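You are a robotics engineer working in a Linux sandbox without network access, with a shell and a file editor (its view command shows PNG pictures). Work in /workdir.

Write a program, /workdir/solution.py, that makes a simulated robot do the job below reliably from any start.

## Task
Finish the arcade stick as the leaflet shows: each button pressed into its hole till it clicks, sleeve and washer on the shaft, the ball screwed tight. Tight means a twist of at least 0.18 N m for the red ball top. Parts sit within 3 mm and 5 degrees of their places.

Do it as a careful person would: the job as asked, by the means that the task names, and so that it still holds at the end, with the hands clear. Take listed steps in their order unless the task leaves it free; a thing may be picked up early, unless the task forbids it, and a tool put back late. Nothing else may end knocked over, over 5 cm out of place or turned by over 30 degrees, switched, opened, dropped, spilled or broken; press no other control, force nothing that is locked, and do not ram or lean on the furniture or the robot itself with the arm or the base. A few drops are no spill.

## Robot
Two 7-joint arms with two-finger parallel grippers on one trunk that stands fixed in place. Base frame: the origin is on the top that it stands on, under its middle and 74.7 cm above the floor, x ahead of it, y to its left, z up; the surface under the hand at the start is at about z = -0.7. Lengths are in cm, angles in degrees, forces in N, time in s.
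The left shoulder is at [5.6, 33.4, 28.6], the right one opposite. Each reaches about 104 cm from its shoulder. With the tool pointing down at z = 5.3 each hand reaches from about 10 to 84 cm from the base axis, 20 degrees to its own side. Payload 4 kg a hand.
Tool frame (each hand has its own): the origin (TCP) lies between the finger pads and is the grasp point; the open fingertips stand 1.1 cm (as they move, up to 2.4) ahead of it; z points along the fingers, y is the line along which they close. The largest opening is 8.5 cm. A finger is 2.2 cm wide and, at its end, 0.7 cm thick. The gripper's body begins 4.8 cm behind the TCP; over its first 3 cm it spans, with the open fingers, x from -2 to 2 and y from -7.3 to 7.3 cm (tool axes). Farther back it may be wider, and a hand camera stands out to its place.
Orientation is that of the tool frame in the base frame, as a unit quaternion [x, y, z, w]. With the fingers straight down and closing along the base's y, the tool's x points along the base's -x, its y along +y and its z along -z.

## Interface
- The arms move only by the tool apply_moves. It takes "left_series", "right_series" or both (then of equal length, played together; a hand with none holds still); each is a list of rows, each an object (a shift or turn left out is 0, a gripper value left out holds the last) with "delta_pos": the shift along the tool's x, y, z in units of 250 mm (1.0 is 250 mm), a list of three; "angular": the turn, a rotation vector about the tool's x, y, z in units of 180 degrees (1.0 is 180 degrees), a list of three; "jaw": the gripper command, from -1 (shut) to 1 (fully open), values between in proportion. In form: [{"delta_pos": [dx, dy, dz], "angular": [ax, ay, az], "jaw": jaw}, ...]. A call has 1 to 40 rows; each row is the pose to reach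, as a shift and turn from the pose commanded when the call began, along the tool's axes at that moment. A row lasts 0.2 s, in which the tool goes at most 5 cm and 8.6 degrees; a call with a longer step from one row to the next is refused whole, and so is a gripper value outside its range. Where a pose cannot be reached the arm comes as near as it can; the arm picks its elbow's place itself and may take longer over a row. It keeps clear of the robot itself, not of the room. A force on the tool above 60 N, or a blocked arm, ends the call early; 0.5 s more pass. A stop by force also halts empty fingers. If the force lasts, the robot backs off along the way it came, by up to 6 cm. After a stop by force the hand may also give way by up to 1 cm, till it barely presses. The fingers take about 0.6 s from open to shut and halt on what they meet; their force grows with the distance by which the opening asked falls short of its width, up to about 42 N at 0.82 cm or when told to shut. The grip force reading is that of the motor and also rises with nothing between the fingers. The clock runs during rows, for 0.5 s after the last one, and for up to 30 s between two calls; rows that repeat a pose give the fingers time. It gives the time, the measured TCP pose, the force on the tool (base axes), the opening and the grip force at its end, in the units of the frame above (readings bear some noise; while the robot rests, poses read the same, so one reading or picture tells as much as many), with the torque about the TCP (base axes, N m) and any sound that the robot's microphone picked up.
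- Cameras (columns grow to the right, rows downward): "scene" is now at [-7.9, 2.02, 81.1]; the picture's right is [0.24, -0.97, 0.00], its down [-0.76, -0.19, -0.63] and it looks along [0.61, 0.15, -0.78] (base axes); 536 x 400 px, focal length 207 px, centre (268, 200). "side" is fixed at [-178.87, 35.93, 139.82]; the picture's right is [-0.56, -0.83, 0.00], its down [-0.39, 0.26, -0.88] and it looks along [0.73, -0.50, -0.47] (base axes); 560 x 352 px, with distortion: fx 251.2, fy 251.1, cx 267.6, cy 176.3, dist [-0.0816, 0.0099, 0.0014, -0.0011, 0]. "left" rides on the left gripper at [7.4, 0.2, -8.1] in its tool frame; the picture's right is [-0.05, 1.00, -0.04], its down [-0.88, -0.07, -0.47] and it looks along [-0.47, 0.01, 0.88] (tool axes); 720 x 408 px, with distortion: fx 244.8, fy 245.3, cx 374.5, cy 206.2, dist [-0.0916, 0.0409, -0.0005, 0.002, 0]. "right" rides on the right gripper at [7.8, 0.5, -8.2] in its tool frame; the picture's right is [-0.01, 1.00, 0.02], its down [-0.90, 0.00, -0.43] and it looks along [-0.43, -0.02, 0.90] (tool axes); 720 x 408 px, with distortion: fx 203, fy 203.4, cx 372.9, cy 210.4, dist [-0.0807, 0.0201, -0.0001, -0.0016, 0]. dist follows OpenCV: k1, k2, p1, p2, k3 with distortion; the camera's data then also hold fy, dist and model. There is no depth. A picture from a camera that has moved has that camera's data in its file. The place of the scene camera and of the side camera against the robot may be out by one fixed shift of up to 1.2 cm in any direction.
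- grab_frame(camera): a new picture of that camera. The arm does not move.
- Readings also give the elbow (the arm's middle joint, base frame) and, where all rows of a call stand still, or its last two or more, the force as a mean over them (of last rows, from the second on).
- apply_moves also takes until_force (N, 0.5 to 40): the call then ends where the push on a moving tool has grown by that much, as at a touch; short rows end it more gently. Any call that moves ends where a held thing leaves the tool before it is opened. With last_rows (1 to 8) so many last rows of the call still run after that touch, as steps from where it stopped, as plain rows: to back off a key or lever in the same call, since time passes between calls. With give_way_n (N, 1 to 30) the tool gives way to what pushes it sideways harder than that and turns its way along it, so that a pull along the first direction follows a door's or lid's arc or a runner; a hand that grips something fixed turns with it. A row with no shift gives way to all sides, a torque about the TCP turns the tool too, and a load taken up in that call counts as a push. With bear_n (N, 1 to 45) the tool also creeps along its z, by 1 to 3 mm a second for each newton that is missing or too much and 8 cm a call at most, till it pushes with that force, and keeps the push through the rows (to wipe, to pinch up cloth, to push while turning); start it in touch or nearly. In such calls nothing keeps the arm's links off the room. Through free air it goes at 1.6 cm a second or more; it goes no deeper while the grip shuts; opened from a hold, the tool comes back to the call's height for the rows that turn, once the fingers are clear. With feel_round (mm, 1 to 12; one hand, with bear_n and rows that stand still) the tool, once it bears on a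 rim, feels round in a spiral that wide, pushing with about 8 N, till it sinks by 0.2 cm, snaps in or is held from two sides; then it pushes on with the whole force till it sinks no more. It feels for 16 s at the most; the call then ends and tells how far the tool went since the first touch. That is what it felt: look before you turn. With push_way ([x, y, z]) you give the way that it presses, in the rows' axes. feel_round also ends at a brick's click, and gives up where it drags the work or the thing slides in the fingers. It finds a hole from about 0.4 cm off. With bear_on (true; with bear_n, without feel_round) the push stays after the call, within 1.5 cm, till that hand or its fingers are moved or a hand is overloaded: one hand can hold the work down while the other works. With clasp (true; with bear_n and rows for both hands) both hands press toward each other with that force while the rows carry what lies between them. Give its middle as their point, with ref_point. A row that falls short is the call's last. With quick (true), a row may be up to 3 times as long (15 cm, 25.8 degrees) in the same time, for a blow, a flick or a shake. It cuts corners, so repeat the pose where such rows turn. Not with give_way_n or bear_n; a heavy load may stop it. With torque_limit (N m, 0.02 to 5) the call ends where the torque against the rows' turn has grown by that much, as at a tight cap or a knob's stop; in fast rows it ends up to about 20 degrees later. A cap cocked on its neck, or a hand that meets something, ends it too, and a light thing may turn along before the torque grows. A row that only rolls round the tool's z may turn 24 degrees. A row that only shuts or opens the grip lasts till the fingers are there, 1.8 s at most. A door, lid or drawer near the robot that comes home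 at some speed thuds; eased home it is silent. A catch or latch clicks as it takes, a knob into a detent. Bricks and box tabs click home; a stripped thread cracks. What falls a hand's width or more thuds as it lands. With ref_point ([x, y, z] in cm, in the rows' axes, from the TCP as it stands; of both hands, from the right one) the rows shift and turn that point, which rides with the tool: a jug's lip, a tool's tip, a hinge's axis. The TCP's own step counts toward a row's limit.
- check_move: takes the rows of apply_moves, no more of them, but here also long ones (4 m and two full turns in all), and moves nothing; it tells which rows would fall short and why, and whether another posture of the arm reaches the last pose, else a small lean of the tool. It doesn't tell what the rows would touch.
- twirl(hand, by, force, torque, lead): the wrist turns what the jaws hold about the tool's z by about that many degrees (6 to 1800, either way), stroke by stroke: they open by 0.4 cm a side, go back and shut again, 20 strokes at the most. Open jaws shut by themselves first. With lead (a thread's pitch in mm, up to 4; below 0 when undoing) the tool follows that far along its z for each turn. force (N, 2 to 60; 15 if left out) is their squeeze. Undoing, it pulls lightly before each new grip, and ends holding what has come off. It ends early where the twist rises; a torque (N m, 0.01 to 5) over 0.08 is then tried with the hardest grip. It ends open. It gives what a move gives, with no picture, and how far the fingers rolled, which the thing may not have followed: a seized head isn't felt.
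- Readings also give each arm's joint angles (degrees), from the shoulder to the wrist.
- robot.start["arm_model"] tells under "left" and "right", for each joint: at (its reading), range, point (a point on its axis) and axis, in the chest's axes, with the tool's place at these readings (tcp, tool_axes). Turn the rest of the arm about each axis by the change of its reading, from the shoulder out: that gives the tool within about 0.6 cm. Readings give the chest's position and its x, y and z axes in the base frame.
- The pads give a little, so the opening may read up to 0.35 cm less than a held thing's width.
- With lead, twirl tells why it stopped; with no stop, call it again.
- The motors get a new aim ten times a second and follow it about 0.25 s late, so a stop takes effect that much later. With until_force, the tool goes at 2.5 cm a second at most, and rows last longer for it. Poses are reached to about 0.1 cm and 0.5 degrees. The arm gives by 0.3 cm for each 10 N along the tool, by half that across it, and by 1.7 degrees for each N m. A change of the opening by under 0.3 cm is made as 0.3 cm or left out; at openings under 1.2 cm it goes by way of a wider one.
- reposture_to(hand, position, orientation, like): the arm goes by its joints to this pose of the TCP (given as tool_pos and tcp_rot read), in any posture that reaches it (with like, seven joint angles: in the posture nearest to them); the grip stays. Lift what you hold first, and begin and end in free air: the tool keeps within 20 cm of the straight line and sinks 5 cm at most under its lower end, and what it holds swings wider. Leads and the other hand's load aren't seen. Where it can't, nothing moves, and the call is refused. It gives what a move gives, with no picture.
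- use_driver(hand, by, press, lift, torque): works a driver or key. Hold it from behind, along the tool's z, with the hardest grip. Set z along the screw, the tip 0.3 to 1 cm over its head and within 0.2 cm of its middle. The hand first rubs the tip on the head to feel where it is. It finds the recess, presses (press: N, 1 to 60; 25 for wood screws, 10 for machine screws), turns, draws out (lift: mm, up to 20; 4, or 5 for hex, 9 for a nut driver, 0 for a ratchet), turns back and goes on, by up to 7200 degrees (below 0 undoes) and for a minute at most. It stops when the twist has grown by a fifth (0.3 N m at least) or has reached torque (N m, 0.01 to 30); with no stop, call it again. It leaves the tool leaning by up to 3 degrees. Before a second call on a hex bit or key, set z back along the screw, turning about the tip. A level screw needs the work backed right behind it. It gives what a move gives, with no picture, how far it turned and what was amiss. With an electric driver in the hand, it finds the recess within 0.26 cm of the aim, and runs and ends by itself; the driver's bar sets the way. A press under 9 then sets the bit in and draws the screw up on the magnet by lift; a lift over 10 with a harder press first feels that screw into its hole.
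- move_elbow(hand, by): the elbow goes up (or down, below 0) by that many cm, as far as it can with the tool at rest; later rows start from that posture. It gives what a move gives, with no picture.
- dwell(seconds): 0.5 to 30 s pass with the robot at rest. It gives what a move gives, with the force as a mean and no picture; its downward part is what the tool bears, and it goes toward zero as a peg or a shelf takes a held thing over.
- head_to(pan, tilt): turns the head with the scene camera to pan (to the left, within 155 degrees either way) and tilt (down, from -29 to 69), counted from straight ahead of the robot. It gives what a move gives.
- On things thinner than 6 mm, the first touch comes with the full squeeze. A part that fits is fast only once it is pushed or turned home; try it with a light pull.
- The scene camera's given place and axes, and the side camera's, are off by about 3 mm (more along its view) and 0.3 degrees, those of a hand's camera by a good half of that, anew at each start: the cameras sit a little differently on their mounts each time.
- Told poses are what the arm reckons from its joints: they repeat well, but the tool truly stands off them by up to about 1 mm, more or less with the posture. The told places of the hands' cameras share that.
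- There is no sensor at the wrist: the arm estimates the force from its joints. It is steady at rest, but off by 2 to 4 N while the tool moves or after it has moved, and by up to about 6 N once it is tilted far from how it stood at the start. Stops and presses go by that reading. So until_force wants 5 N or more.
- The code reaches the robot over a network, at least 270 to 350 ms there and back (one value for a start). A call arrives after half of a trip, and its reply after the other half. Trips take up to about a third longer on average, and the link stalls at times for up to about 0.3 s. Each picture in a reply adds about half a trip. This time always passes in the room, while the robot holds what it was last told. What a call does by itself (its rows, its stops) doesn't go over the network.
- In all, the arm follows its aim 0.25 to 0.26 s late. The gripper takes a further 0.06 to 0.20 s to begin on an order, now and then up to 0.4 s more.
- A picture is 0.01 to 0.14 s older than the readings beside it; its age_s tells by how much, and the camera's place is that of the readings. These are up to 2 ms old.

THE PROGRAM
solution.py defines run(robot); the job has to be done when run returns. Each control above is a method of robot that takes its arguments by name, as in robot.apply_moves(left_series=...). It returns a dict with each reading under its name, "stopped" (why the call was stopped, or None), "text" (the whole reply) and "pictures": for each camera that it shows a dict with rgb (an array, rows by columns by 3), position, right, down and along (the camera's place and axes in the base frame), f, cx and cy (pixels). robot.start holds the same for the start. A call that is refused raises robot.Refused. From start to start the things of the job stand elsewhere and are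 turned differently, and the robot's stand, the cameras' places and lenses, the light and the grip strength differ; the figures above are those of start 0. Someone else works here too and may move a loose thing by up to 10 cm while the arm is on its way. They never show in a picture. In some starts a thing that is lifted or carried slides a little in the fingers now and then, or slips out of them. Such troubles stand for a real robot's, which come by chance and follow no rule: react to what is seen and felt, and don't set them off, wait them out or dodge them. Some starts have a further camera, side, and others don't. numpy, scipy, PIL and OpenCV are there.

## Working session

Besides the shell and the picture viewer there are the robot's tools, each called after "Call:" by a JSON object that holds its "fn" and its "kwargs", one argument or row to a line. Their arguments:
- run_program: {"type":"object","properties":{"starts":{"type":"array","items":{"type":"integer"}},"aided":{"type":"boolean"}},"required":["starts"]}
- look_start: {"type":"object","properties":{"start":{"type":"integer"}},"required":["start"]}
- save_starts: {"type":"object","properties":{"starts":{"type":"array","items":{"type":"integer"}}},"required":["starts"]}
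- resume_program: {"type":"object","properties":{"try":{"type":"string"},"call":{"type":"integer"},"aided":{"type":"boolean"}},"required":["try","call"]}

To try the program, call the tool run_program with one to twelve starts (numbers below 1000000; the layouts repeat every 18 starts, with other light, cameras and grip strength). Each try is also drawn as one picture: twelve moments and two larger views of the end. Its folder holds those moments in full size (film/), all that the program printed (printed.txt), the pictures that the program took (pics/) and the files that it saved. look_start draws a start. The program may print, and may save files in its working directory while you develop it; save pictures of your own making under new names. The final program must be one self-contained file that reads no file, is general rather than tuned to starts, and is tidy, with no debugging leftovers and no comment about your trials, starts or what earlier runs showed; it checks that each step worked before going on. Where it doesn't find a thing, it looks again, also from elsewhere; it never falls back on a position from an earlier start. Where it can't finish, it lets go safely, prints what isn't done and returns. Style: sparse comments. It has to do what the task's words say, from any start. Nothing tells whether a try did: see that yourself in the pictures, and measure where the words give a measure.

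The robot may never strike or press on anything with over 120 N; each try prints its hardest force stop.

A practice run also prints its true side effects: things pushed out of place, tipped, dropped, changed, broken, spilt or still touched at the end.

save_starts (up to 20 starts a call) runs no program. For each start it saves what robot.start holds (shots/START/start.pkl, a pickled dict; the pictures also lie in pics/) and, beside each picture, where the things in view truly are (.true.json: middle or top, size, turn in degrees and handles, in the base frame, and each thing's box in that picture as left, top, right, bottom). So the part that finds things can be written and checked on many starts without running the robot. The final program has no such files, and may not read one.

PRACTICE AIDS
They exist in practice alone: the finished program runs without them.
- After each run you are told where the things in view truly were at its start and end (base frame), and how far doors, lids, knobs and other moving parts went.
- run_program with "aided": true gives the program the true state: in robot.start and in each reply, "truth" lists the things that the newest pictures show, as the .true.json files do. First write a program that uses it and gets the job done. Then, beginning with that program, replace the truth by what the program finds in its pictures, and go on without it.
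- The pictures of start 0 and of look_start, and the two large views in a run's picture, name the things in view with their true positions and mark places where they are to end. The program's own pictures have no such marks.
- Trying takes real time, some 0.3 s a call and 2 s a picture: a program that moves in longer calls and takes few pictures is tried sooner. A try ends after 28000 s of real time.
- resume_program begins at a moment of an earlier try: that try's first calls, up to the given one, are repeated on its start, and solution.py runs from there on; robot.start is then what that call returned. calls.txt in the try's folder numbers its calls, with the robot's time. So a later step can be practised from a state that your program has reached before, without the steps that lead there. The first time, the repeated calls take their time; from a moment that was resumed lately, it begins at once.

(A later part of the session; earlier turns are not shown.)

View /workdir/tmp/a.png

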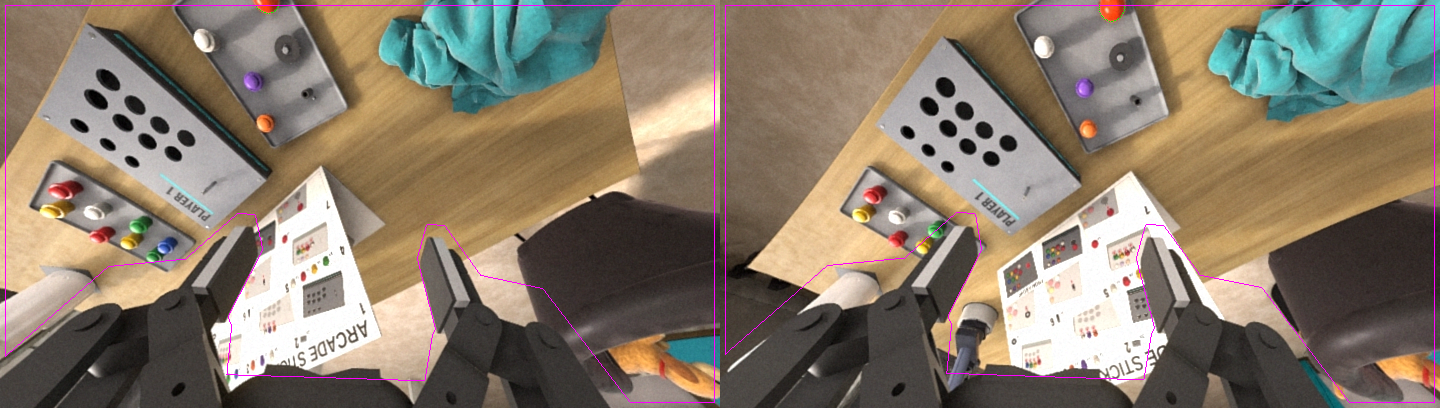

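```bash
cd /workdir && wc -l src/*.py && cat src/a_vision.py
```

```text
  573 src/a_vision.py
  236 src/b_hand.py
  812 src/c_job.py
   60 src/d_dev.py
 1681 total
"""Finishes the arcade stick: buttons, sleeve, washer and ball top. Lengths are in cm."""
import itertools
from collections import namedtuple
from functools import lru_cache

import cv2
import numpy as np
from scipy.spatial.transform import Rotation

X, Y, Z = np.eye(3)

# A part is a stack of cylinders (radius, bottom, top) above its foot.
LARGE = ((1.36, 0, 0.6), (1.46, 0.6, 2.0), (1.7, 2.0, 2.3), (1.25, 2.3, 3.05))
SMALL = ((1.06, 0, 0.6), (1.16, 0.6, 2.0), (1.4, 2.0, 2.3), (0.95, 2.3, 3.05))
SLEEVE = ((0.62, 0, 3.4),)
SLEEVE_BORE = 0.38
WASHER = ((1.9, 0, 0.3),)
BALL = ((1.75, 0, 3.3),)
BALL_MIDDLE = 1.55
# The tilts in degrees at which parts may come to rest, and the most that counts as upright.
TOPPLED = {LARGE: 82, SMALL: 82, SLEEVE: 90, WASHER: 20}
UPRIGHT = 10
# The tilts of a button that has fallen across a hole, and how deep it then dips in.
COCKED = ((14, 1.0), (35, 1.4), (58, 0.9), (115, 0.4))
HUES = dict(red=357, orange=21, yellow=48, green=130, teal=178, blue=221, purple=265)

# The case's frame lies in the middle of its panel, with the stick toward -x.
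CASE_HALF = np.array([15.0, 9.5])
CASE_HEIGHT = 4.5
BAR = ((-13.05, 4.55), (-1.6, 5.04))
SHAFT = (-9.2, -1.8)
SHAFT_TOP = 4.3
BARE_SPOTS = ((-5.3, 2.6), (-12.0, 2.7), (-12.0, -6.5), (-6.0, -6.8))

Step = namedtuple("Step", "name shape colour place seat")
LEAFLET = [
    Step("small orange button", SMALL, "orange", (2.8, 6.4), -2.0),
    Step("small purple button", SMALL, "purple", (6.8, 6.4), -2.0),
    Step("small white button", SMALL, "white", (10.8, 6.4), -2.0),
    Step("upper red button", LARGE, "red", (-1.2, -0.8), -2.0),
    Step("upper yellow button", LARGE, "yellow", (2.8, 0.6), -2.0),
    Step("upper green button", LARGE, "green", (6.8, 0.6), -2.0),
    Step("upper blue button", LARGE, "blue", (10.8, 0.0), -2.0),
    Step("lower white button", LARGE, "white", (-1.2, -5.1), -2.0),
    Step("lower red button", LARGE, "red", (2.8, -3.7), -2.0),
    Step("lower yellow button", LARGE, "yellow", (6.8, -3.7), -2.0),
    Step("lower green button", LARGE, "green", (10.8, -4.3), -2.0),
    Step("sleeve", SLEEVE, "black", SHAFT, 0.0),
    Step("washer", WASHER, "black", SHAFT, 0.0),
    Step("ball top", BALL, "red", SHAFT, 3.4),
]
BUTTONS = LEAFLET[:11]


def norm(v):
    return np.linalg.norm(v, axis=-1)


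def unit(v):
    return v / np.maximum(norm(v), 1e-9)[..., None]


def turn(axis, degrees):
    return Rotation.from_rotvec(np.asarray(axis, float) * degrees, degrees=True).as_matrix()


def rotvec(matrix):
    return Rotation.from_matrix(matrix).as_rotvec(degrees=True)


def wrap(degrees):
    return (degrees + 180) % 360 - 180


def bearing(v):
    return np.degrees(np.arctan2(v[1], v[0]))


def fingertip(width):
    """How far the fingertips stand ahead of the TCP at this opening."""
    return np.sqrt(5.7 ** 2 - (width / 2 - 0.65) ** 2) - 3.3


class Pose:
    def __init__(self, pos=(0, 0, 0), rot=np.eye(3)):
        self.pos, self.rot = np.array(pos, float), np.array(rot, float)

    def __call__(self, points):
        return np.asarray(points, float) @ self.rot.T + self.pos

    def __mul__(self, other):
        return Pose(self(other.pos), self.rot @ other.rot)

    def __add__(self, shift):
        return Pose(self.pos + shift, self.rot)

    def inverse(self):
        return Pose(-self.pos @ self.rot, self.rot.T)


def tilt_of(rot):
    return np.degrees(np.arccos(np.clip(rot[2, 2], -1, 1)))


def middle_of(shape, pose):
    return pose((BALL_MIDDLE if shape is BALL else shape[-1][2] / 2) * Z)


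def underside(shape, pose):
    """The height of a part's lowest point."""
    if shape is BALL:
        return middle_of(BALL, pose)[2] - BALL[0][0]
    sine = norm(pose.rot[:2, 2])
    return min(pose(end * Z)[2] - radius * sine for radius, *ends in shape for end in ends)


def resting(shape, point, yaw, tilt):
    """The pose of a part that rests over this point of a floor, with its top tilted toward that bearing."""
    pose = Pose(rot=turn(Z, yaw) @ turn(Y, tilt))
    return pose + (point - [*middle_of(shape, pose)[:2], underside(shape, pose)])


def ball_pose(middle, hole):
    pose = Pose(rot=turn(Z, bearing(-hole)) @ turn(Y, np.degrees(np.arccos(-hole[2]))))
    return pose + (middle - middle_of(BALL, pose))


def beyond(case, points):
    """The level distance of points from the case; below 0 over it."""
    over = np.abs(case.inverse()(points)[..., :2]) - CASE_HALF
    return norm(np.maximum(over, 0)) + np.minimum(over.max(-1), 0)


def tone(rgb, colour):
    """A level that is higher on a thing of this colour than around it."""
    r, g, b = rgb[..., 0], rgb[..., 1], rgb[..., 2]
    top = np.maximum(np.maximum(r, g), b)
    if colour == "lit":
        return 1.5 * np.log(top + 60)
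    if colour == "white":
        return np.log(np.minimum(np.minimum(r, g), b) + 60)
    if colour == "black":
        return -1.5 * np.log(top / 2 + (r + g + b) / 6 + 60)
    u, v = (r - (g + b) / 2) / (top + 25), 0.866 * (g - b) / (top + 25)
    cos, sin = float(np.cos(np.radians(HUES[colour]))), float(np.sin(np.radians(HUES[colour])))
    along, across = u * cos + v * sin, np.abs(v * cos - u * sin)
    return 1.5 * np.maximum(along - 1.5 * np.maximum(across - 0.3 * along, 0), -0.1)


class View:
    """A picture from a hand's camera. The hand's mount corrects the camera's told pose."""

    def __init__(self, picture, hand, tool, width, case=None):
        self.rgb = cv2.GaussianBlur(np.asarray(picture["rgb"], np.float32), (0, 0), 0.7)
        u, _, vt = np.linalg.svd(np.array([picture[k] for k in ("right", "down", "along")], float))
        self.told = Pose(picture["position"], (u @ vt).T)
        self.focal = np.array([picture["f"], picture.get("fy", picture["f"])])
        self.centre = np.array([picture["cx"], picture["cy"]])
        self.dist = picture.get("dist", [0] * 5)
        self.hand, self.tool, self.case = hand, tool, case
        self.clear = self.beside_gripper(width)

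    @property
    def camera(self):
        return self.told * self.hand.mount

    def pixels(self, points):
        q = self.camera.inverse()(points)
        depth = np.maximum(q[..., 2], np.hypot(q[..., 0], q[..., 1]) / 2.6 + 1e-6)
        x, y = q[..., 0] / depth, q[..., 1] / depth
        k1, k2, p1, p2, k3 = self.dist
        r = x * x + y * y
        gain = 1 + r * (k1 + r * (k2 + r * k3))
        bent = [x * gain + 2 * p1 * x * y + p2 * (r + 2 * x * x), y * gain + p1 * (r + 2 * y * y) + 2 * p2 * x * y]
        return np.stack(bent, -1) * self.focal + self.centre

    def beside_gripper(self, width):
        clear = np.zeros(self.rgb.shape[:2], np.float32)
        clear[4:-4, 4:-4] = 1
        tip, half = fingertip(width), width / 2
        pad = [(1.1, half, tip), (1.1, half + 0.75, tip), (1.1, half, tip - 3.8), (1.4, half + 1.2, tip - 3.8)]
        link = [(2.0, half + 0.1, tip - 3.7), (2.0, half + 2.6, tip - 4.3), (2.0, 0.6, -9.5), (2.0, 6.5, -9.5)]
        palm = [(3.9, 0, -7.2), (3.9, 4.5, -7.2), (1.5, 0, -5.6), (1.5, 4.5, -5.6), (3.9, 0, -9.5), (3.9, 4.5, -9.5)]
        for side, corners in itertools.product((-1, 1), (pad, link, palm)):
            box = np.array([(x * face, y * side, z) for x, y, z in corners for face in (-1, 1)])
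            uv = self.pixels(self.tool(box))
            cv2.fillConvexPoly(clear, cv2.convexHull(np.round(uv).astype(np.int32)), 0)
        return cv2.erode(clear, np.ones((3, 3)))

    def sees(self, points):
        """Which of the points lie in the picture, hidden neither by the gripper nor by the case's panel."""
        shows, eye = sample(self.clear, self.pixels(points)) > 0.99, self.camera.pos
        if self.case and eye[2] > self.case.pos[2]:
            depth = np.maximum(self.case.pos[2] - 0.1 - points[..., 2:], 0)
            crossing = points + (eye - points) * depth / (depth + eye[2] - self.case.pos[2])
            shows &= (depth[..., 0] == 0) | (beyond(self.case, crossing) > 0)
        return shows

    def project(self, points, tangents):
        """Pixels of edge points, and their outward normals in the picture."""
        uv = self.pixels(points)
        way = unit(self.pixels(points + 0.01 * tangents) - uv)
        return uv, np.stack([-way[..., 1], way[..., 0]], -1)

    @lru_cache(maxsize=12)
    def slopes(self, colour):
        level = cv2.GaussianBlur(tone(self.rgb, colour), (0, 0), 0.8) / 8
        return np.dstack([cv2.Sobel(level, cv2.CV_32F, 1, 0), cv2.Sobel(level, cv2.CV_32F, 0, 1), self.clear])

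    def agreement(self, uv, normals, colour):
        """How well, from 0 to 1, an edge of that colour runs through each pixel, and which of them show."""
        got = sample(self.slopes(colour), uv)
        size, shows = norm(got[..., :2]), got[..., 2] > 0.99
        inward = np.maximum(-(got[..., :2] * normals).sum(-1), 0) / (size + 1e-9)
        faint = 0.012 if colour == "black" else 0.025
        return inward ** 6 * size ** 2 / (size ** 2 + faint ** 2) * shows, shows

    def match(self, points, tangents, colour, reach):
        """Seeks the edge across each point: gives its offset (px), a weight, and pixels per cm of shift."""
        uv, normals = self.project(points, tangents)
        rate = np.stack([((self.pixels(points + 0.01 * e) - uv) * normals).sum(-1) for e in (X, Y, Z)], -1) * 100
        span = np.maximum(reach * norm(rate), 1.5)
        count = int(2 * min(span.max(), 30)) + 4
        offsets = np.arange(-count, count + 1) / 2
        lines = uv[:, None] + offsets[:, None] * normals[:, None]
        along = normals[:, None, ::-1] * (1, -1)
        rgb = sum(sample(self.rgb, lines + k * along) for k in (-1, 0, 1)) / 3
        level, shows = tone(rgb, colour), sample(self.clear, lines) > 0.99
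        step = norm(rgb[:, :-4] - rgb[:, 4:])
        before, middle, after, offsets = step[:, :-2], step[:, 1:-1], step[:, 2:], offsets[3:-3]
        peak = (middle > before) & (middle >= after) & shows[:, :-6] & shows[:, 6:]
        fall = np.maximum(level[:, 1:-5] - level[:, 5:-1], 0) * peak
        merit = fall * np.maximum(1 - (offsets / (span[:, None] + 1)) ** 2, 0)
        at = np.arange(len(uv)), merit.argmax(1)
        fine = (before[at] - after[at]) / np.minimum(before[at] + after[at] - 2 * middle[at], -1e-9) / 4
        strength = fall[at] * (merit[at] > 0)
        weight = strength ** 2 / (strength ** 2 + (0.3 * np.percentile(strength, 85) + 0.01) ** 2)
        return offsets[at[1]] + np.clip(fine, -0.5, 0.5), weight, rate


def sample(image, uv):
    flat = np.asarray(uv, np.float32).reshape(-1, 2)
    padded = np.zeros((len(flat) // 512 + 1, 512, 2), np.float32)
    padded.reshape(-1, 2)[:len(flat)] = flat
    got = cv2.remap(image, padded, None, cv2.INTER_LINEAR).reshape(-1, *image.shape[2:])
    return got[:len(flat)].reshape(uv.shape[:-1] + image.shape[2:])


def circle(count):
    angles = (np.arange(count) + 0.5) * 2 * np.pi / count
    return np.stack([np.cos(angles), np.sin(angles), 0 * angles], -1)


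def pierces(eye, points, cylinder):
    """Whether the rays from the eye through the points pass through an upright cylinder at the origin."""
    radius, bottom, top = cylinder
    rays = points - eye
    slope = rays[:, :2] / np.where(np.abs(rays[:, 2:]) < 1e-6, 1e-6, rays[:, 2:])
    start, run = eye[:2] + slope * (bottom - eye[2]), slope * (top - bottom)
    share = np.clip(-(start * run).sum(1) / ((run * run).sum(1) + 1e-12), 0, 1)
    return norm(start + share[:, None] * run) < radius


def outline(shape, eye):
    """A part's silhouette in its own frame: points, and tangents that run anticlockwise for the eye."""
    if shape is BALL:
        radius, way = shape[0][0], eye - BALL_MIDDLE * Z
        sine, ahead = radius / norm(way), unit(way)
        side = unit(np.cross(ahead, X if abs(ahead[0]) < 0.9 else Y))
        normals = circle(48) @ [side, np.cross(ahead, side), ahead] * np.sqrt(1 - sine ** 2) + sine * ahead
        points = BALL_MIDDLE * Z + radius * normals
        return points, unit(np.cross(eye - points, normals))
    found = []
    for cylinder in shape:
        radius, bottom, top = cylinder
        ring = circle(int(30 * radius) + 4)
        pieces = []
        for height, face in ((bottom, -1), (top, 1)):
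            points = radius * ring + height * Z
            wall, lid = ((eye - points) * ring).sum(1), (eye[2] - height) * face
            normals = ring * abs(lid) + np.outer(np.abs(wall), face * Z)
            pieces.append(np.hstack([points, normals])[wall * lid < 0])
        if norm(eye[:2]) > radius:
            count = int((top - bottom) * norm(eye[:2]) / norm(eye) / 0.2)
            opening = np.degrees(np.arccos(radius / norm(eye[:2])))
            for side in (-1, 1):
                normal = turn(Z, bearing(eye) + side * opening)[:, 0]
                heights = np.linspace(bottom, top, count + 2)[1:-1]
                pieces.append(np.hstack([radius * normal + np.outer(heights, Z), np.tile(normal, (count, 1))]))
        piece = np.vstack(pieces)
        for other in shape:
            if other is not cylinder:
                piece = piece[~pierces(eye, piece[:, :3] + 0.06 * unit(piece[:, 3:]), other)]
        found.append(piece)
    found = np.vstack(found)
    return found[:, :3], unit(np.cross(eye - found[:, :3], found[:, 3:]))


def rims(shape, eye):
    """The near rims of a button's flange and cap, where a lit top meets a shaded wall."""
    points, tangents = [], []
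    for radius, bottom, top in shape[-2:]:
        ring = circle(int(30 * radius) + 4)
        rim = radius * ring + top * Z
        near = ((unit(eye - rim) * ring).sum(1) > 0.17) & (eye[2] > top)
        points.append(rim[near])
        tangents.append(np.cross(Z, ring)[near])
    return np.vstack(points), np.vstack(tangents)


def silhouette(step):
    radius, _, top = step.shape[-1]
    shape = step.shape + ((0.55 * radius, top, top + 0.2),) if len(step.shape) > 1 else step.shape
    return lambda eye: [(*outline(shape, eye), step.colour)]


def part_edges(step):
    """The edges of an upright part."""
    if len(step.shape) > 1:
        return lambda eye: [(*outline(step.shape, eye), step.colour), (*rims(step.shape, eye), "lit")]
    if step.shape is SLEEVE:
        bore = circle(14) * SLEEVE_BORE + SLEEVE[0][2] * Z, np.cross(Z, circle(14)), "black"
        return lambda eye: [(*outline(step.shape, eye), step.colour)] + [bore] * bool(unit(eye)[2] > 0.6)
    return silhouette(step)


def case_edges(fitted):
    """The edges that the case shows once these steps are done: open holes, fitted buttons and the teal bar."""
    def edges(eye):
        groups = []
        for step in BUTTONS:
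            middle = np.array([*step.place, 0])
            if step in fitted:
                foot = middle + step.seat * Z
                for trace, colour in ((outline, step.colour), (rims, "lit")):
                    points, tangents = trace(step.shape[-2:], eye - foot)
                    groups.append((points + foot, tangents, colour, step))
            else:
                # Only a hole's near rim is sharp in any light; the far wall may be bright or dark.
                radius, ring = step.shape[1][0], circle(48)
                near = (unit(eye - middle - radius * ring) * ring).sum(1) > -0.04
                groups.append((middle + radius * ring[near], np.cross(Z, ring[near]), "black", step))
        (left, low), (right, high) = BAR
        points = [(x, y, 0) for y in (low, high) for x in np.linspace(left + 0.3, right - 0.3, 24)]
        points += [(x, (low + high) / 2, 0) for x in (left, right) for _ in range(3)]
        groups.append((np.array(points), np.repeat([X, -X, -Y, Y], [24, 24, 3, 3], axis=0), "teal", None))
        points, tangents = (np.vstack([group[k] for group in groups]) for k in (0, 1))
        sizes = [len(group[0]) for group in groups]
        colours = np.repeat([group[2] for group in groups], sizes)
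        hidden = np.zeros(len(points), bool)
        for step in fitted:
            foot = np.array([*step.place, step.seat])
            others = np.repeat([group[3] is not step for group in groups], sizes)
            for radius, bottom, top in step.shape[-2:]:
                hidden |= others & pierces(eye - foot, points - foot, (radius + 0.15, bottom, top))
        keeps = {colour: (colours == colour) & ~hidden for colour in sorted(set(colours))}
        return [(points[keep], tangents[keep], colour) for colour, keep in keeps.items()]
    return edges


def shown(view, edges, pose):
    """The model's edges in the base frame, as far as the picture shows them."""
    for points, tangents, colour in edges(pose.inverse()(view.camera.pos)):
        keep = view.sees(pose(points))
        if keep.any():
            yield pose(points[keep]), tangents[keep] @ pose.rot.T, colour


def support(view, edges, pose, least=0.5):
    """The share of the model's visible edges that the picture bears out, if at least so many are visible."""
    marks = []
    for points, tangents, colour in shown(view, edges, pose):
        offset, weight, rate = view.match(points, tangents, colour, 0.15)
        close = np.exp(-(offset / (0.9 + 0.04 * norm(rate))) ** 2) * (weight > 0)
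        marks.extend(close * np.sqrt(view.agreement(*view.project(points, tangents), colour)[0]))
    whole = sum(len(group[0]) for group in edges(pose.inverse()(view.camera.pos)))
    return sum(marks) / max(len(marks), least * whole)


def fit(views, edges, pose, spread, reaches=(0.4, 0.25, 0.12, 0.1), calibrate=False):
    """Moves a model onto the edges in the views. spread: how far it may be off (3 x cm, 3 x degrees)."""
    spread = np.maximum([*spread, *np.repeat([0.2, 0.25], 3) * calibrate, 0.4], 1e-5)
    total = np.zeros(13)
    for reach in reaches:
        rows = [np.zeros((0, 15))]
        for view in views:
            camera = view.camera
            for points, tangents, colour in shown(view, edges, pose):
                offset, weight, rate = view.match(points, tangents, colour, reach)
                swing, pan = (np.radians(np.cross(points - pivot.pos, rate)) for pivot in (pose, camera))
                rows.append(np.column_stack([rate, swing, -rate @ camera.rot, -pan @ camera.rot,
                                             np.ones(len(rate)), offset, weight]))
        rows = np.vstack(rows)
        rates, offsets, weights = rows[:, :13] * spread, rows[:, 13], rows[:, 14]
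        change = np.zeros(13)
        for scale in (4, 2, 1, 0.6, 0.6):
            trust = weights / (1 + ((offsets - rates @ change) / scale) ** 2) ** 2
            change = np.linalg.solve(rates.T * trust @ rates + np.eye(13), rates.T @ (trust * offsets) - total)
        total[:12] += change[:12]
        change *= spread
        pose = Pose(pose.pos + change[:3], turn(change[3:6], 1) @ pose.rot)
        if calibrate:
            views[0].hand.mount *= Pose(change[6:9], turn(change[9:12], 1))
    return pose


def spots(view, colour, radius, grid, pitch):
    """How much more of the colour lies within the radius of each grid point than around it."""
    uv = view.pixels(grid)
    shows = sample(view.clear, uv) * (unit(view.camera.pos - grid)[..., 2] > 0.45).astype(np.float32)
    level = tone(sample(view.rgb, uv), colour) * shows
    inner, outer = (cv2.GaussianBlur(level, (0, 0), k * radius / pitch)
                    / (cv2.GaussianBlur(shows, (0, 0), k * radius / pitch) + 1e-6) for k in (0.5, 1.1))
    return (inner - outer) * (shows > 0.99)


def plane(middle, reach, pitch):
    line = np.arange(-round(reach / pitch), round(reach / pitch) + 1) * pitch
    return middle + line[:, None, None] * X + line[None, :, None] * Y


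def spot_case(view, fitted, middle, reach):
    """The likeliest poses of the case, found by the pattern of its holes and buttons."""
    pitch, rim = 0.3, 50
    grid = plane(middle, reach + rim * pitch, pitch)
    marks = [(step.place, step.colour if step in fitted else "black") for step in BUTTONS]
    marks += [((x, (BAR[0][1] + BAR[1][1]) / 2), "teal") for x in np.linspace(BAR[0][0] + 1, BAR[1][0] - 1, 4)]
    maps = {colour: np.tanh(spots(view, colour, 0.7 if colour == "teal" else 1.5, grid, pitch) / 0.25)
            for colour in {colour for _, colour in marks}}
    size, found = len(grid) - 2 * rim, []
    for yaw in range(0, 360, 3):
        rot, score = turn(Z, yaw), 0
        for place, colour in marks:
            i, j = np.round(rot[:2, :2] @ place / pitch).astype(int) + rim
            score = score + maps[colour][i:i + size, j:j + size]
        i, j = np.unravel_index(score.argmax(), score.shape)
        found.append((score[i, j], Pose(grid[i + rim, j + rim], rot)))
    return [pose for _, pose in sorted(found, key=lambda entry: -entry[0])[:3]]


def scan(views, edges, pose, reach, pitch):
    """Shifts a model level till it lines up best with the edges in the views. Gives a score and the pose."""
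    shifts, score = plane(np.zeros(3), reach, pitch).reshape(-1, 3), 0
    for view in views:
        for points, tangents, colour in edges(pose.inverse()(view.camera.pos)):
            normals = view.project(pose(points), tangents @ pose.rot.T)[1]
            marks, shows = view.agreement(view.pixels(pose(points) + shifts[:, None]), normals, colour)
            score = score + marks.sum(1) / np.maximum(shows.sum(1), 0.6 * len(points) + 1e-9)
    return score.max(), pose + shifts[score.argmax()]


def colour_of(views, shape, pose):
    """The colour name, among those of parts of this shape, that fits what lies at the pose."""
    radius, _, top = shape[-1]
    ring = circle(24) * radius * (0.5 if shape in (LARGE, SMALL, BALL) else 0.75) + 0.9 * top * Z
    rgb = np.median([sample(view.rgb, view.pixels(pose(ring))) for view in views], (0, 1))
    hue, saturation, value = cv2.cvtColor(rgb[None, None] / 255, cv2.COLOR_RGB2HSV)[0, 0]
    if saturation < 0.3 or value < 0.2:
        return "white" if value > 0.45 else "black"
    names = {step.colour for step in LEAFLET if step.shape is shape} & set(HUES)
    off, name = min([(abs(wrap(hue - HUES[name])), name) for name in names] + [(28, "other")])
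    return name


def has_cap(view, pose):
    """Over 1 where a large button's bright cap stands out from its flange. The ball is shaded smoothly."""
    (radius, _, top), ring = LARGE[-1], circle(36)
    ring = ring[(unit(pose.inverse()(view.camera.pos) - radius * ring - top * Z) * ring).sum(1) > -0.1]
    rim = pose(radius * ring + top * Z)
    outward = unit(np.cross(np.cross(Z, ring) @ pose.rot.T, view.camera.pos - rim))
    lines = rim[:, None] + np.linspace(-0.6, 0.2, 9)[:, None] * outward[:, None]
    rgb = sample(view.rgb, view.pixels(lines))
    level = np.dstack([tone(rgb, "lit"), np.log(rgb.sum(-1) + 90)])
    fall = level[:, :-3] - level[:, 3:]
    sudden = fall[:, 3:5].max(1) - 2 * np.maximum(fall[:, 0], 0)
    return max(np.median(sudden, 0) + np.percentile(fall[:, 3:].max(1), 30, 0)) / 0.16


def covers(shape, eye, points, margin):
    """Whether the eye sees these points in line with a part, all in the part's frame."""
    if shape is BALL:
        return norm(np.cross(unit(points - eye), BALL_MIDDLE * Z - eye)) < shape[0][0] + margin
    return np.any([pierces(eye, points, np.add(cylinder, (margin, -margin, margin))) for cylinder in shape], 0)


def clutter(view, middle, reach, parts):
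    """Points at the height of the middle where the picture shows edges of other things than these parts."""
    grid = plane(middle, reach, 0.1)
    level = cv2.GaussianBlur(np.log(sample(view.rgb, view.pixels(grid)) + 40), (0, 0), 1)
    sharp = np.abs(level - cv2.GaussianBlur(level, (0, 0), 2)).mean(2)
    shows = view.sees(grid)
    for shape, pose in parts:
        local = pose.inverse()
        shows &= ~covers(shape, local(view.camera.pos), local(grid).reshape(-1, 3), 0.1).reshape(shows.shape)
    sharp *= cv2.erode(shows.astype(np.uint8), cv2.getStructuringElement(cv2.MORPH_ELLIPSE, (9, 9)))
    return grid[::3, ::3][cv2.dilate(sharp, np.ones((3, 3)))[::3, ::3] > 0.028]


def find_hole(views, middle):
    """The direction from the ball's middle to its hole; None if no view shows it."""
    ways = unit(np.random.default_rng(0).normal(size=(6000, 3)))
    side = unit(np.cross(ways, Z))
    around = circle(12) @ np.stack([side, np.cross(ways, side), ways], 1)
    inner, outer = (middle + 1.65 * unit(ways[:, None] + spread * around) for spread in (0.12, 0.45))
    total, weights = 0, 0.05
    for view in views:
        dark, bright = (np.log(sample(view.rgb, view.pixels(points))[..., 0] + 20) for points in (inner, outer))
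        facing_eye = (unit(view.camera.pos - inner.mean(1)) * ways).sum(1)
        weight = np.maximum(facing_eye - 0.2, 0) * view.sees(outer).all(1)
        total, weights = total + weight * (np.percentile(bright, 20, 1) - dark.mean(1)), weights + weight
    depth = total / weights
    log("hole", depth.max(), ways[depth.argmax()])  #D
    return ways[depth.argmax()] if depth.max() > 0.16 else None


def blobs(views, step, middle, reach):
    """The likeliest places of the step's part at the height of the middle, by its colour."""
    grid = plane(middle, reach, 0.25)
    level = np.min([spots(view, step.colour, max(step.shape)[0], grid, 0.25) for view in views], 0)
    peaks = (level == cv2.dilate(level, np.ones((7, 7)))) & (level > 0.01)
    return grid[peaks][np.argsort(-level[peaks])[:8 if step.colour in HUES else 48]]


def rating(views, edges, pose):
    """The mean support; of more than two views, one may be blocked."""
    scores = sorted(support(view, edges, pose) for view in views)[len(views) > 2:]
    return np.prod(scores) ** (1 / len(scores))


def distinct(shape, found):
    """The best of the (score, pose) pairs at each place."""
    found = sorted(found, key=lambda entry: -entry[0])
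    places = np.array([middle_of(shape, pose)[:2] for _, pose in found])
    return [entry for k, entry in enumerate(found) if all(norm(places[:k] - places[k]) > 1.5)]


def find_upright(views, step, middle, reach):
    """Upright parts of the step's kind that stand at about the height of the middle, as (score, pose)."""
    edges, found = part_edges(step), []
    for point in blobs(views, step, middle + (0.5 if step.shape is BALL else 0.75) * step.shape[-1][2] * Z, reach):
        pose = scan(views, edges, Pose([*point[:2], middle[2]]), 1.2, 0.15)[1]
        pose = fit(views, edges, pose, (1, 1, 0.4, 0, 0, 0), (0.35, 0.2, 0.1))
        score = rating(views, edges, pose)
        if score > 0.2 and colour_of(views, step.shape, pose) == step.colour:
            if step.colour == "red":
                capped = np.mean([has_cap(view, pose) for view in views]) > 1
                score *= 0.55 if capped == (step.shape is BALL) else 1
            found.append((score, pose))
    return distinct(step.shape, found)


def find_toppled(views, step, middle, reach):
    """Parts of the step's kind that lie or lean there, as (score, pose)."""
    def ends(eye):
        points, tangents, colour = edges(eye)[0]
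        across = np.abs(tangents[:, 2]) < 0.7
        return [(points[across], tangents[across], colour)]
    if step.shape is BALL:
        return []
    edges, found = silhouette(step), []
    holes = views[0].case([(*button.place, 0.5) for button in BUTTONS])
    for point in blobs(views, step, middle + min(max(step.shape)[0], 1.3) * Z, reach)[:24]:
        stances = [(TOPPLED[step.shape], middle[2])]
        if step in BUTTONS and norm(holes - point).min() < 2.5:
            stances += [(tilt, views[0].case.pos[2] - dip) for tilt, dip in COCKED]
        scans = [scan(views, edges, resting(step.shape, np.array([*point[:2], floor]), yaw, tilt), 1.0, 0.2)
                 for tilt, floor in stances for yaw in range(0, 360, 24)]
        for _, pose in sorted(scans, key=lambda entry: -entry[0])[:3]:
            pose = fit(views, edges, pose, (1, 1, 0.4, 4, 4, 15), (0.4, 0.25, 0.15, 0.1))
            if tilt_of(pose.rot) > UPRIGHT and colour_of(views, step.shape, pose) == step.colour:
                score = min(rating(views, edges, pose), rating(views, ends, pose) + 0.15)
                found.append((score - 0.1 * (tilt_of(pose.rot) < 45), pose))
    return distinct(step.shape, found)
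```

```bash
cd /workdir && cat src/b_hand.py
```

```text
HIGH = 34.0


class Mishap(Exception):
    """Something did not go as it should; the step may be tried again."""


def facing(yaw, lean=0):
    """Fingers down, the camera's side at this bearing, the tips leaned toward that side."""
    return turn(Z, yaw) @ turn(Y, -lean) @ np.diag([1.0, -1.0, -1.0])


def yaw_of(tool):
    return bearing(tool.rot[:, 1]) + 90


def pointing_down(tool):
    return Pose(tool.pos, facing(yaw_of(tool)))


def pinch(point, yaw, lean, depth, width):
    """The tool pose that pinches the point, with the fingers' lowest corner this far below it."""
    rot, sin, cos = facing(yaw, lean), abs(np.sin(np.radians(lean))), np.cos(np.radians(lean))
    inset = np.clip(depth / (sin + cos), 0.3, 1.1)
    ahead = fingertip(width) - (depth - inset * sin) / cos
    return Pose(point - rot @ [np.sign(lean) * (inset - 1.1), 0, ahead], rot)


def tip_points(width):
    """Points on the ends of the fingers, in the tool's frame."""
    return np.array([(x, (width / 2 + y) * side, fingertip(width))
                     for x in (0, -1.1, 1.1) for y in (0, 0.7) for side in (-1, 1)])


@lru_cache(maxsize=64)
def body_points(width):
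    """Points on the outside of the fingers, the gripper's body and the camera, in the tool's frame."""
    def lattice(*spans):
        lines = [np.linspace(low, high, int(np.ceil((high - low) / 1.5)) + 1) for low, high in spans]
        points = np.array(list(itertools.product(*lines)))
        return points[np.isclose(points[..., None], spans).any((1, 2))]
    tip, half = fingertip(width), width / 2
    points = np.vstack([lattice((-1.1, 1.1), (half + 0.85, half + 0.85), (tip - 2.4, tip - 1.2)),
                        lattice((-1.9, 1.9), (half + 0.3, half + 2.4), (tip - 5.3, tip - 3.8)),
                        lattice((-2, 2), (0.7, half + 3.5), (-6.5, -5)),
                        lattice((-4, 4), (0.7, 3.6), (-15, -7.5)),
                        lattice((6, 10), (0.7, 3), (-8.5, -7))])
    return np.vstack([points, points * (1, -1, 1)])


def gripper_points(width):
    return np.vstack([tip_points(width), body_points(width)])


class Hand:
    def __init__(self, robot, name):
        self.robot, self.name, self.reading = robot, name, robot.start
        self.side = 1 if name == "left" else -1
        model = robot.start["arm_model"][name]
        joints = np.array(model["point"])[[1, 3, 5]]
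        self.shoulder = joints[0] @ np.array(robot.start["chest axes"]) + robot.start["chest position"]
        self.links = norm(np.diff([*joints, model["tcp"]], axis=0))
        self.aim, self.mount = self.tool, Pose()
        self.heard = ""
        self.asked = self.width
        self.held = self.taken_at = self.lost_at = None

    @property
    def tool(self):
        rot = Rotation.from_quat(self.reading[self.name + "_tcp_rot"])
        return Pose(self.reading[self.name + "_tool_pos"], rot.as_matrix())

    @property
    def width(self):
        return self.reading[self.name + "_width"]

    @property
    def force(self):
        return np.array(self.reading[self.name + "_wrist_force"])

    @property
    def joints(self):
        return self.reading[self.name + "_joint angles"]

    def call(self, control, **arguments):
        reply = getattr(self.robot, control)(**arguments)
        if self.name + "_tool_pos" in reply:
            self.reading = reply
        self.heard += str(reply.get("heard", ""))
        if self.held and (self.width < self.asked + 0.15 or "left the tool" in str(reply.get("stopped"))):
            self.held, self.lost_at = None, (self.tool * self.held).pos
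        dev_call(self, control, arguments, reply)  #D
        return reply

    def look(self, case=None):
        picture = self.call("grab_frame", camera=self.name)["pictures"][self.name]
        return View(picture, self, self.tool, self.width, case)

    def outward(self, point):
        return bearing(point - self.shoulder)

    def twist(self, tool):
        """How far the tool is rolled from the middle of the wrist's range."""
        return wrap(yaw_of(tool) - self.outward(tool.pos))

    def posture(self, tool):
        """The joint angles for this pose, with the elbow up."""
        upper, fore, last = self.links
        reach = tool.pos - last * tool.rot[:, 2] - self.shoulder
        cosine = (norm(reach) ** 2 - upper ** 2 - fore ** 2) / (2 * upper * fore)
        elbow = np.arccos(np.clip(cosine, -1, 1))
        shoulder = np.arccos(unit(reach)[2]) - np.arctan2(fore * np.sin(elbow), upper + fore * np.cos(elbow))
        wrist = (turn(Z, bearing(reach)) @ turn(Y, np.degrees(shoulder + elbow))).T @ tool.rot
        bends = np.degrees([shoulder, 0, elbow - max(cosine - 1, 0)])
        return np.array([-bearing(reach), *bends, bearing(wrist[:, 2]), tilt_of(wrist), -bearing(wrist[2])])

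    def strain(self, tool):
        """0 for an easy pose, over 1 for one that the arm should not be asked for."""
        _, shoulder, _, elbow, forearm, wrist, roll = self.posture(tool)
        excess = [(shoulder - 62) / 16, (48 - elbow) / 24, (elbow - 126) / 16, (abs(forearm) - 65) / 30,
                  (12 - wrist) / 12, (wrist - 98) / 15, (abs(roll) - 70) / 80]
        return (np.maximum(excess, 0) ** 2).sum()

    def within_reach(self, tool):
        """The nearest pose at this height, in line with the shoulder, that leaves the elbow some room."""
        out = turn(Z, self.outward(tool.pos))[:, 0]
        for shift in sorted(range(-60, 20), key=abs):
            if 30 < self.posture(tool + shift * out)[3] < 138:
                return tool + shift * out
        raise Mishap("a place is out of reach")

    def path(self, start, end, stride):
        """Poses from start to end, a row apart; the tool rolls the way that the wrist allows."""
        yaws = [self.outward(pose.pos) + self.twist(pose) for pose in (start, end)]
        return self.sweep(start, end, yaws[1] - yaws[0], stride)

    @staticmethod
    def sweep(start, end, roll, stride):
        tilt = rotvec(turn(Z, -roll) @ end.rot @ start.rot.T)
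        rows = max(norm(end.pos - start.pos) / stride, np.hypot(roll, norm(tilt)) / 8, 1)
        shares = np.linspace(0, 1, int(np.ceil(rows)) + 1)[1:]
        return [Pose(start.pos + k * (end.pos - start.pos), turn(Z, k * roll) @ turn(tilt, k) @ start.rot)
                for k in shares]

    def play(self, poses, width=None, **options):
        """Plays poses as rows and keeps track of the commanded pose. Gives the reason of a stop, or None."""
        self.asked = self.asked if width is None else width
        for first in range(0, len(poses), 40):
            chunk, rows = poses[first:first + 40], []
            for pose in chunk:
                shift = self.aim.inverse() * pose
                rows.append(dict(delta_pos=(shift.pos / 25).tolist(), angular=(rotvec(shift.rot) / 180).tolist()))
                if width is not None:
                    rows[-1]["jaw"] = float(np.clip(width / 4.25 - 1, -1, 1))
            reply = self.call("apply_moves", **{self.name + "_series": rows}, **options)
            short = any("out of reach" in key for key in reply)
            self.aim = chunk[-1]
            if reply["stopped"] or short or "bear_n" in options:
                self.aim += (self.tool.pos[2] - self.aim.pos[2]) * Z
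                if norm(self.aim.pos - self.tool.pos) > 0.15 or "feel_round" in options or not options:
                    self.aim = self.tool
            if reply["stopped"] or short:
                return reply["stopped"]
        return None

    def move(self, *goals, width=None, stride=4.0):
        """Moves through free air."""
        poses = [pose for leg in zip((self.aim,) + goals, goals) for pose in self.path(*leg, stride)]
        stopped = self.play(poses, None if self.held else width)
        if stopped:
            raise Mishap(stopped)
        if norm(self.tool.pos - self.aim.pos) > 0.08 or norm(rotvec(self.tool.rot.T @ self.aim.rot)) > 0.4:
            self.aim = self.tool

    def lower(self, goal, stride=0.2):
        """Goes gently to the goal, or till something is touched."""
        return self.play(self.path(self.aim, goal, stride), until_force=7)

    def bear(self, force, rows=5, shift=0, **options):
        """Presses straight down with this force."""
        if self.aim.rot[2, 2] > -0.998:
            options["push_way"] = (-self.aim.rot[2]).tolist()
        return self.play([self.aim + shift] * rows, bear_n=force, **options)

    def grip(self, width):
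        self.play([self.aim] * 2, width)

    def check_hold(self):
        if not self.held:
            raise Mishap("it slipped out of the fingers")

    def let_go(self, rise):
        self.grip(self.width + 0.6)
        self.move(self.aim + rise * Z, stride=1.2)

    def raise_elbow(self):
        highest = self.shoulder[2] + self.links[0] * np.cos(np.radians(self.posture(self.tool)[1]))
        sag = highest - self.reading[self.name + "_elbow"][2]
        if sag > 3:
            self.call("move_elbow", hand=self.name, by=float(sag))

    @property
    def tangled(self):
        """Whether the arm has drifted far from its elbow-up posture."""
        return abs(self.joints[2]) > 70 or self.joints[5] < -20

    def way_up(self):
        """Straight up out of the things on the table, and then to a height above them all."""
        clear, high = (self.aim + max(height - self.aim.pos[2], 0) * Z for height in (15, HIGH))
        return clear, self.within_reach(pointing_down(high))

    def unwind(self):
        """Rises, rolls the wrist to the middle of its range, and brings the elbow up."""
        clear, high = self.way_up()
        goal = Pose(high.pos, facing(self.outward(high.pos)))
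        roll = self.side * self.joints[6]
        roll += wrap(-self.twist(high) - roll)
        self.play(self.sweep(self.aim, clear, 0, 4) + self.sweep(clear, high, 0, 4) + self.sweep(high, goal, roll, 4))
        like = self.posture(goal) * [self.side, 1, 1, 1, 1, 1, 1]
        try:
            self.call("reposture_to", hand=self.name, position=goal.pos.tolist(), like=like.tolist(),
                      orientation=Rotation.from_matrix(goal.rot).as_quat().tolist())
        except self.robot.Refused:
            self.raise_elbow()
        self.aim = self.tool

    def park(self):
        yaw = 35 * self.side
        goal = Pose([*(self.shoulder + 45 * turn(Z, yaw)[:, 0])[:2], HIGH], facing(yaw))
        for again in (False, True):
            if norm(goal.pos - self.aim.pos) > 2:
                if again or self.tangled:
                    self.unwind()
                self.move(*self.way_up(), goal)
```

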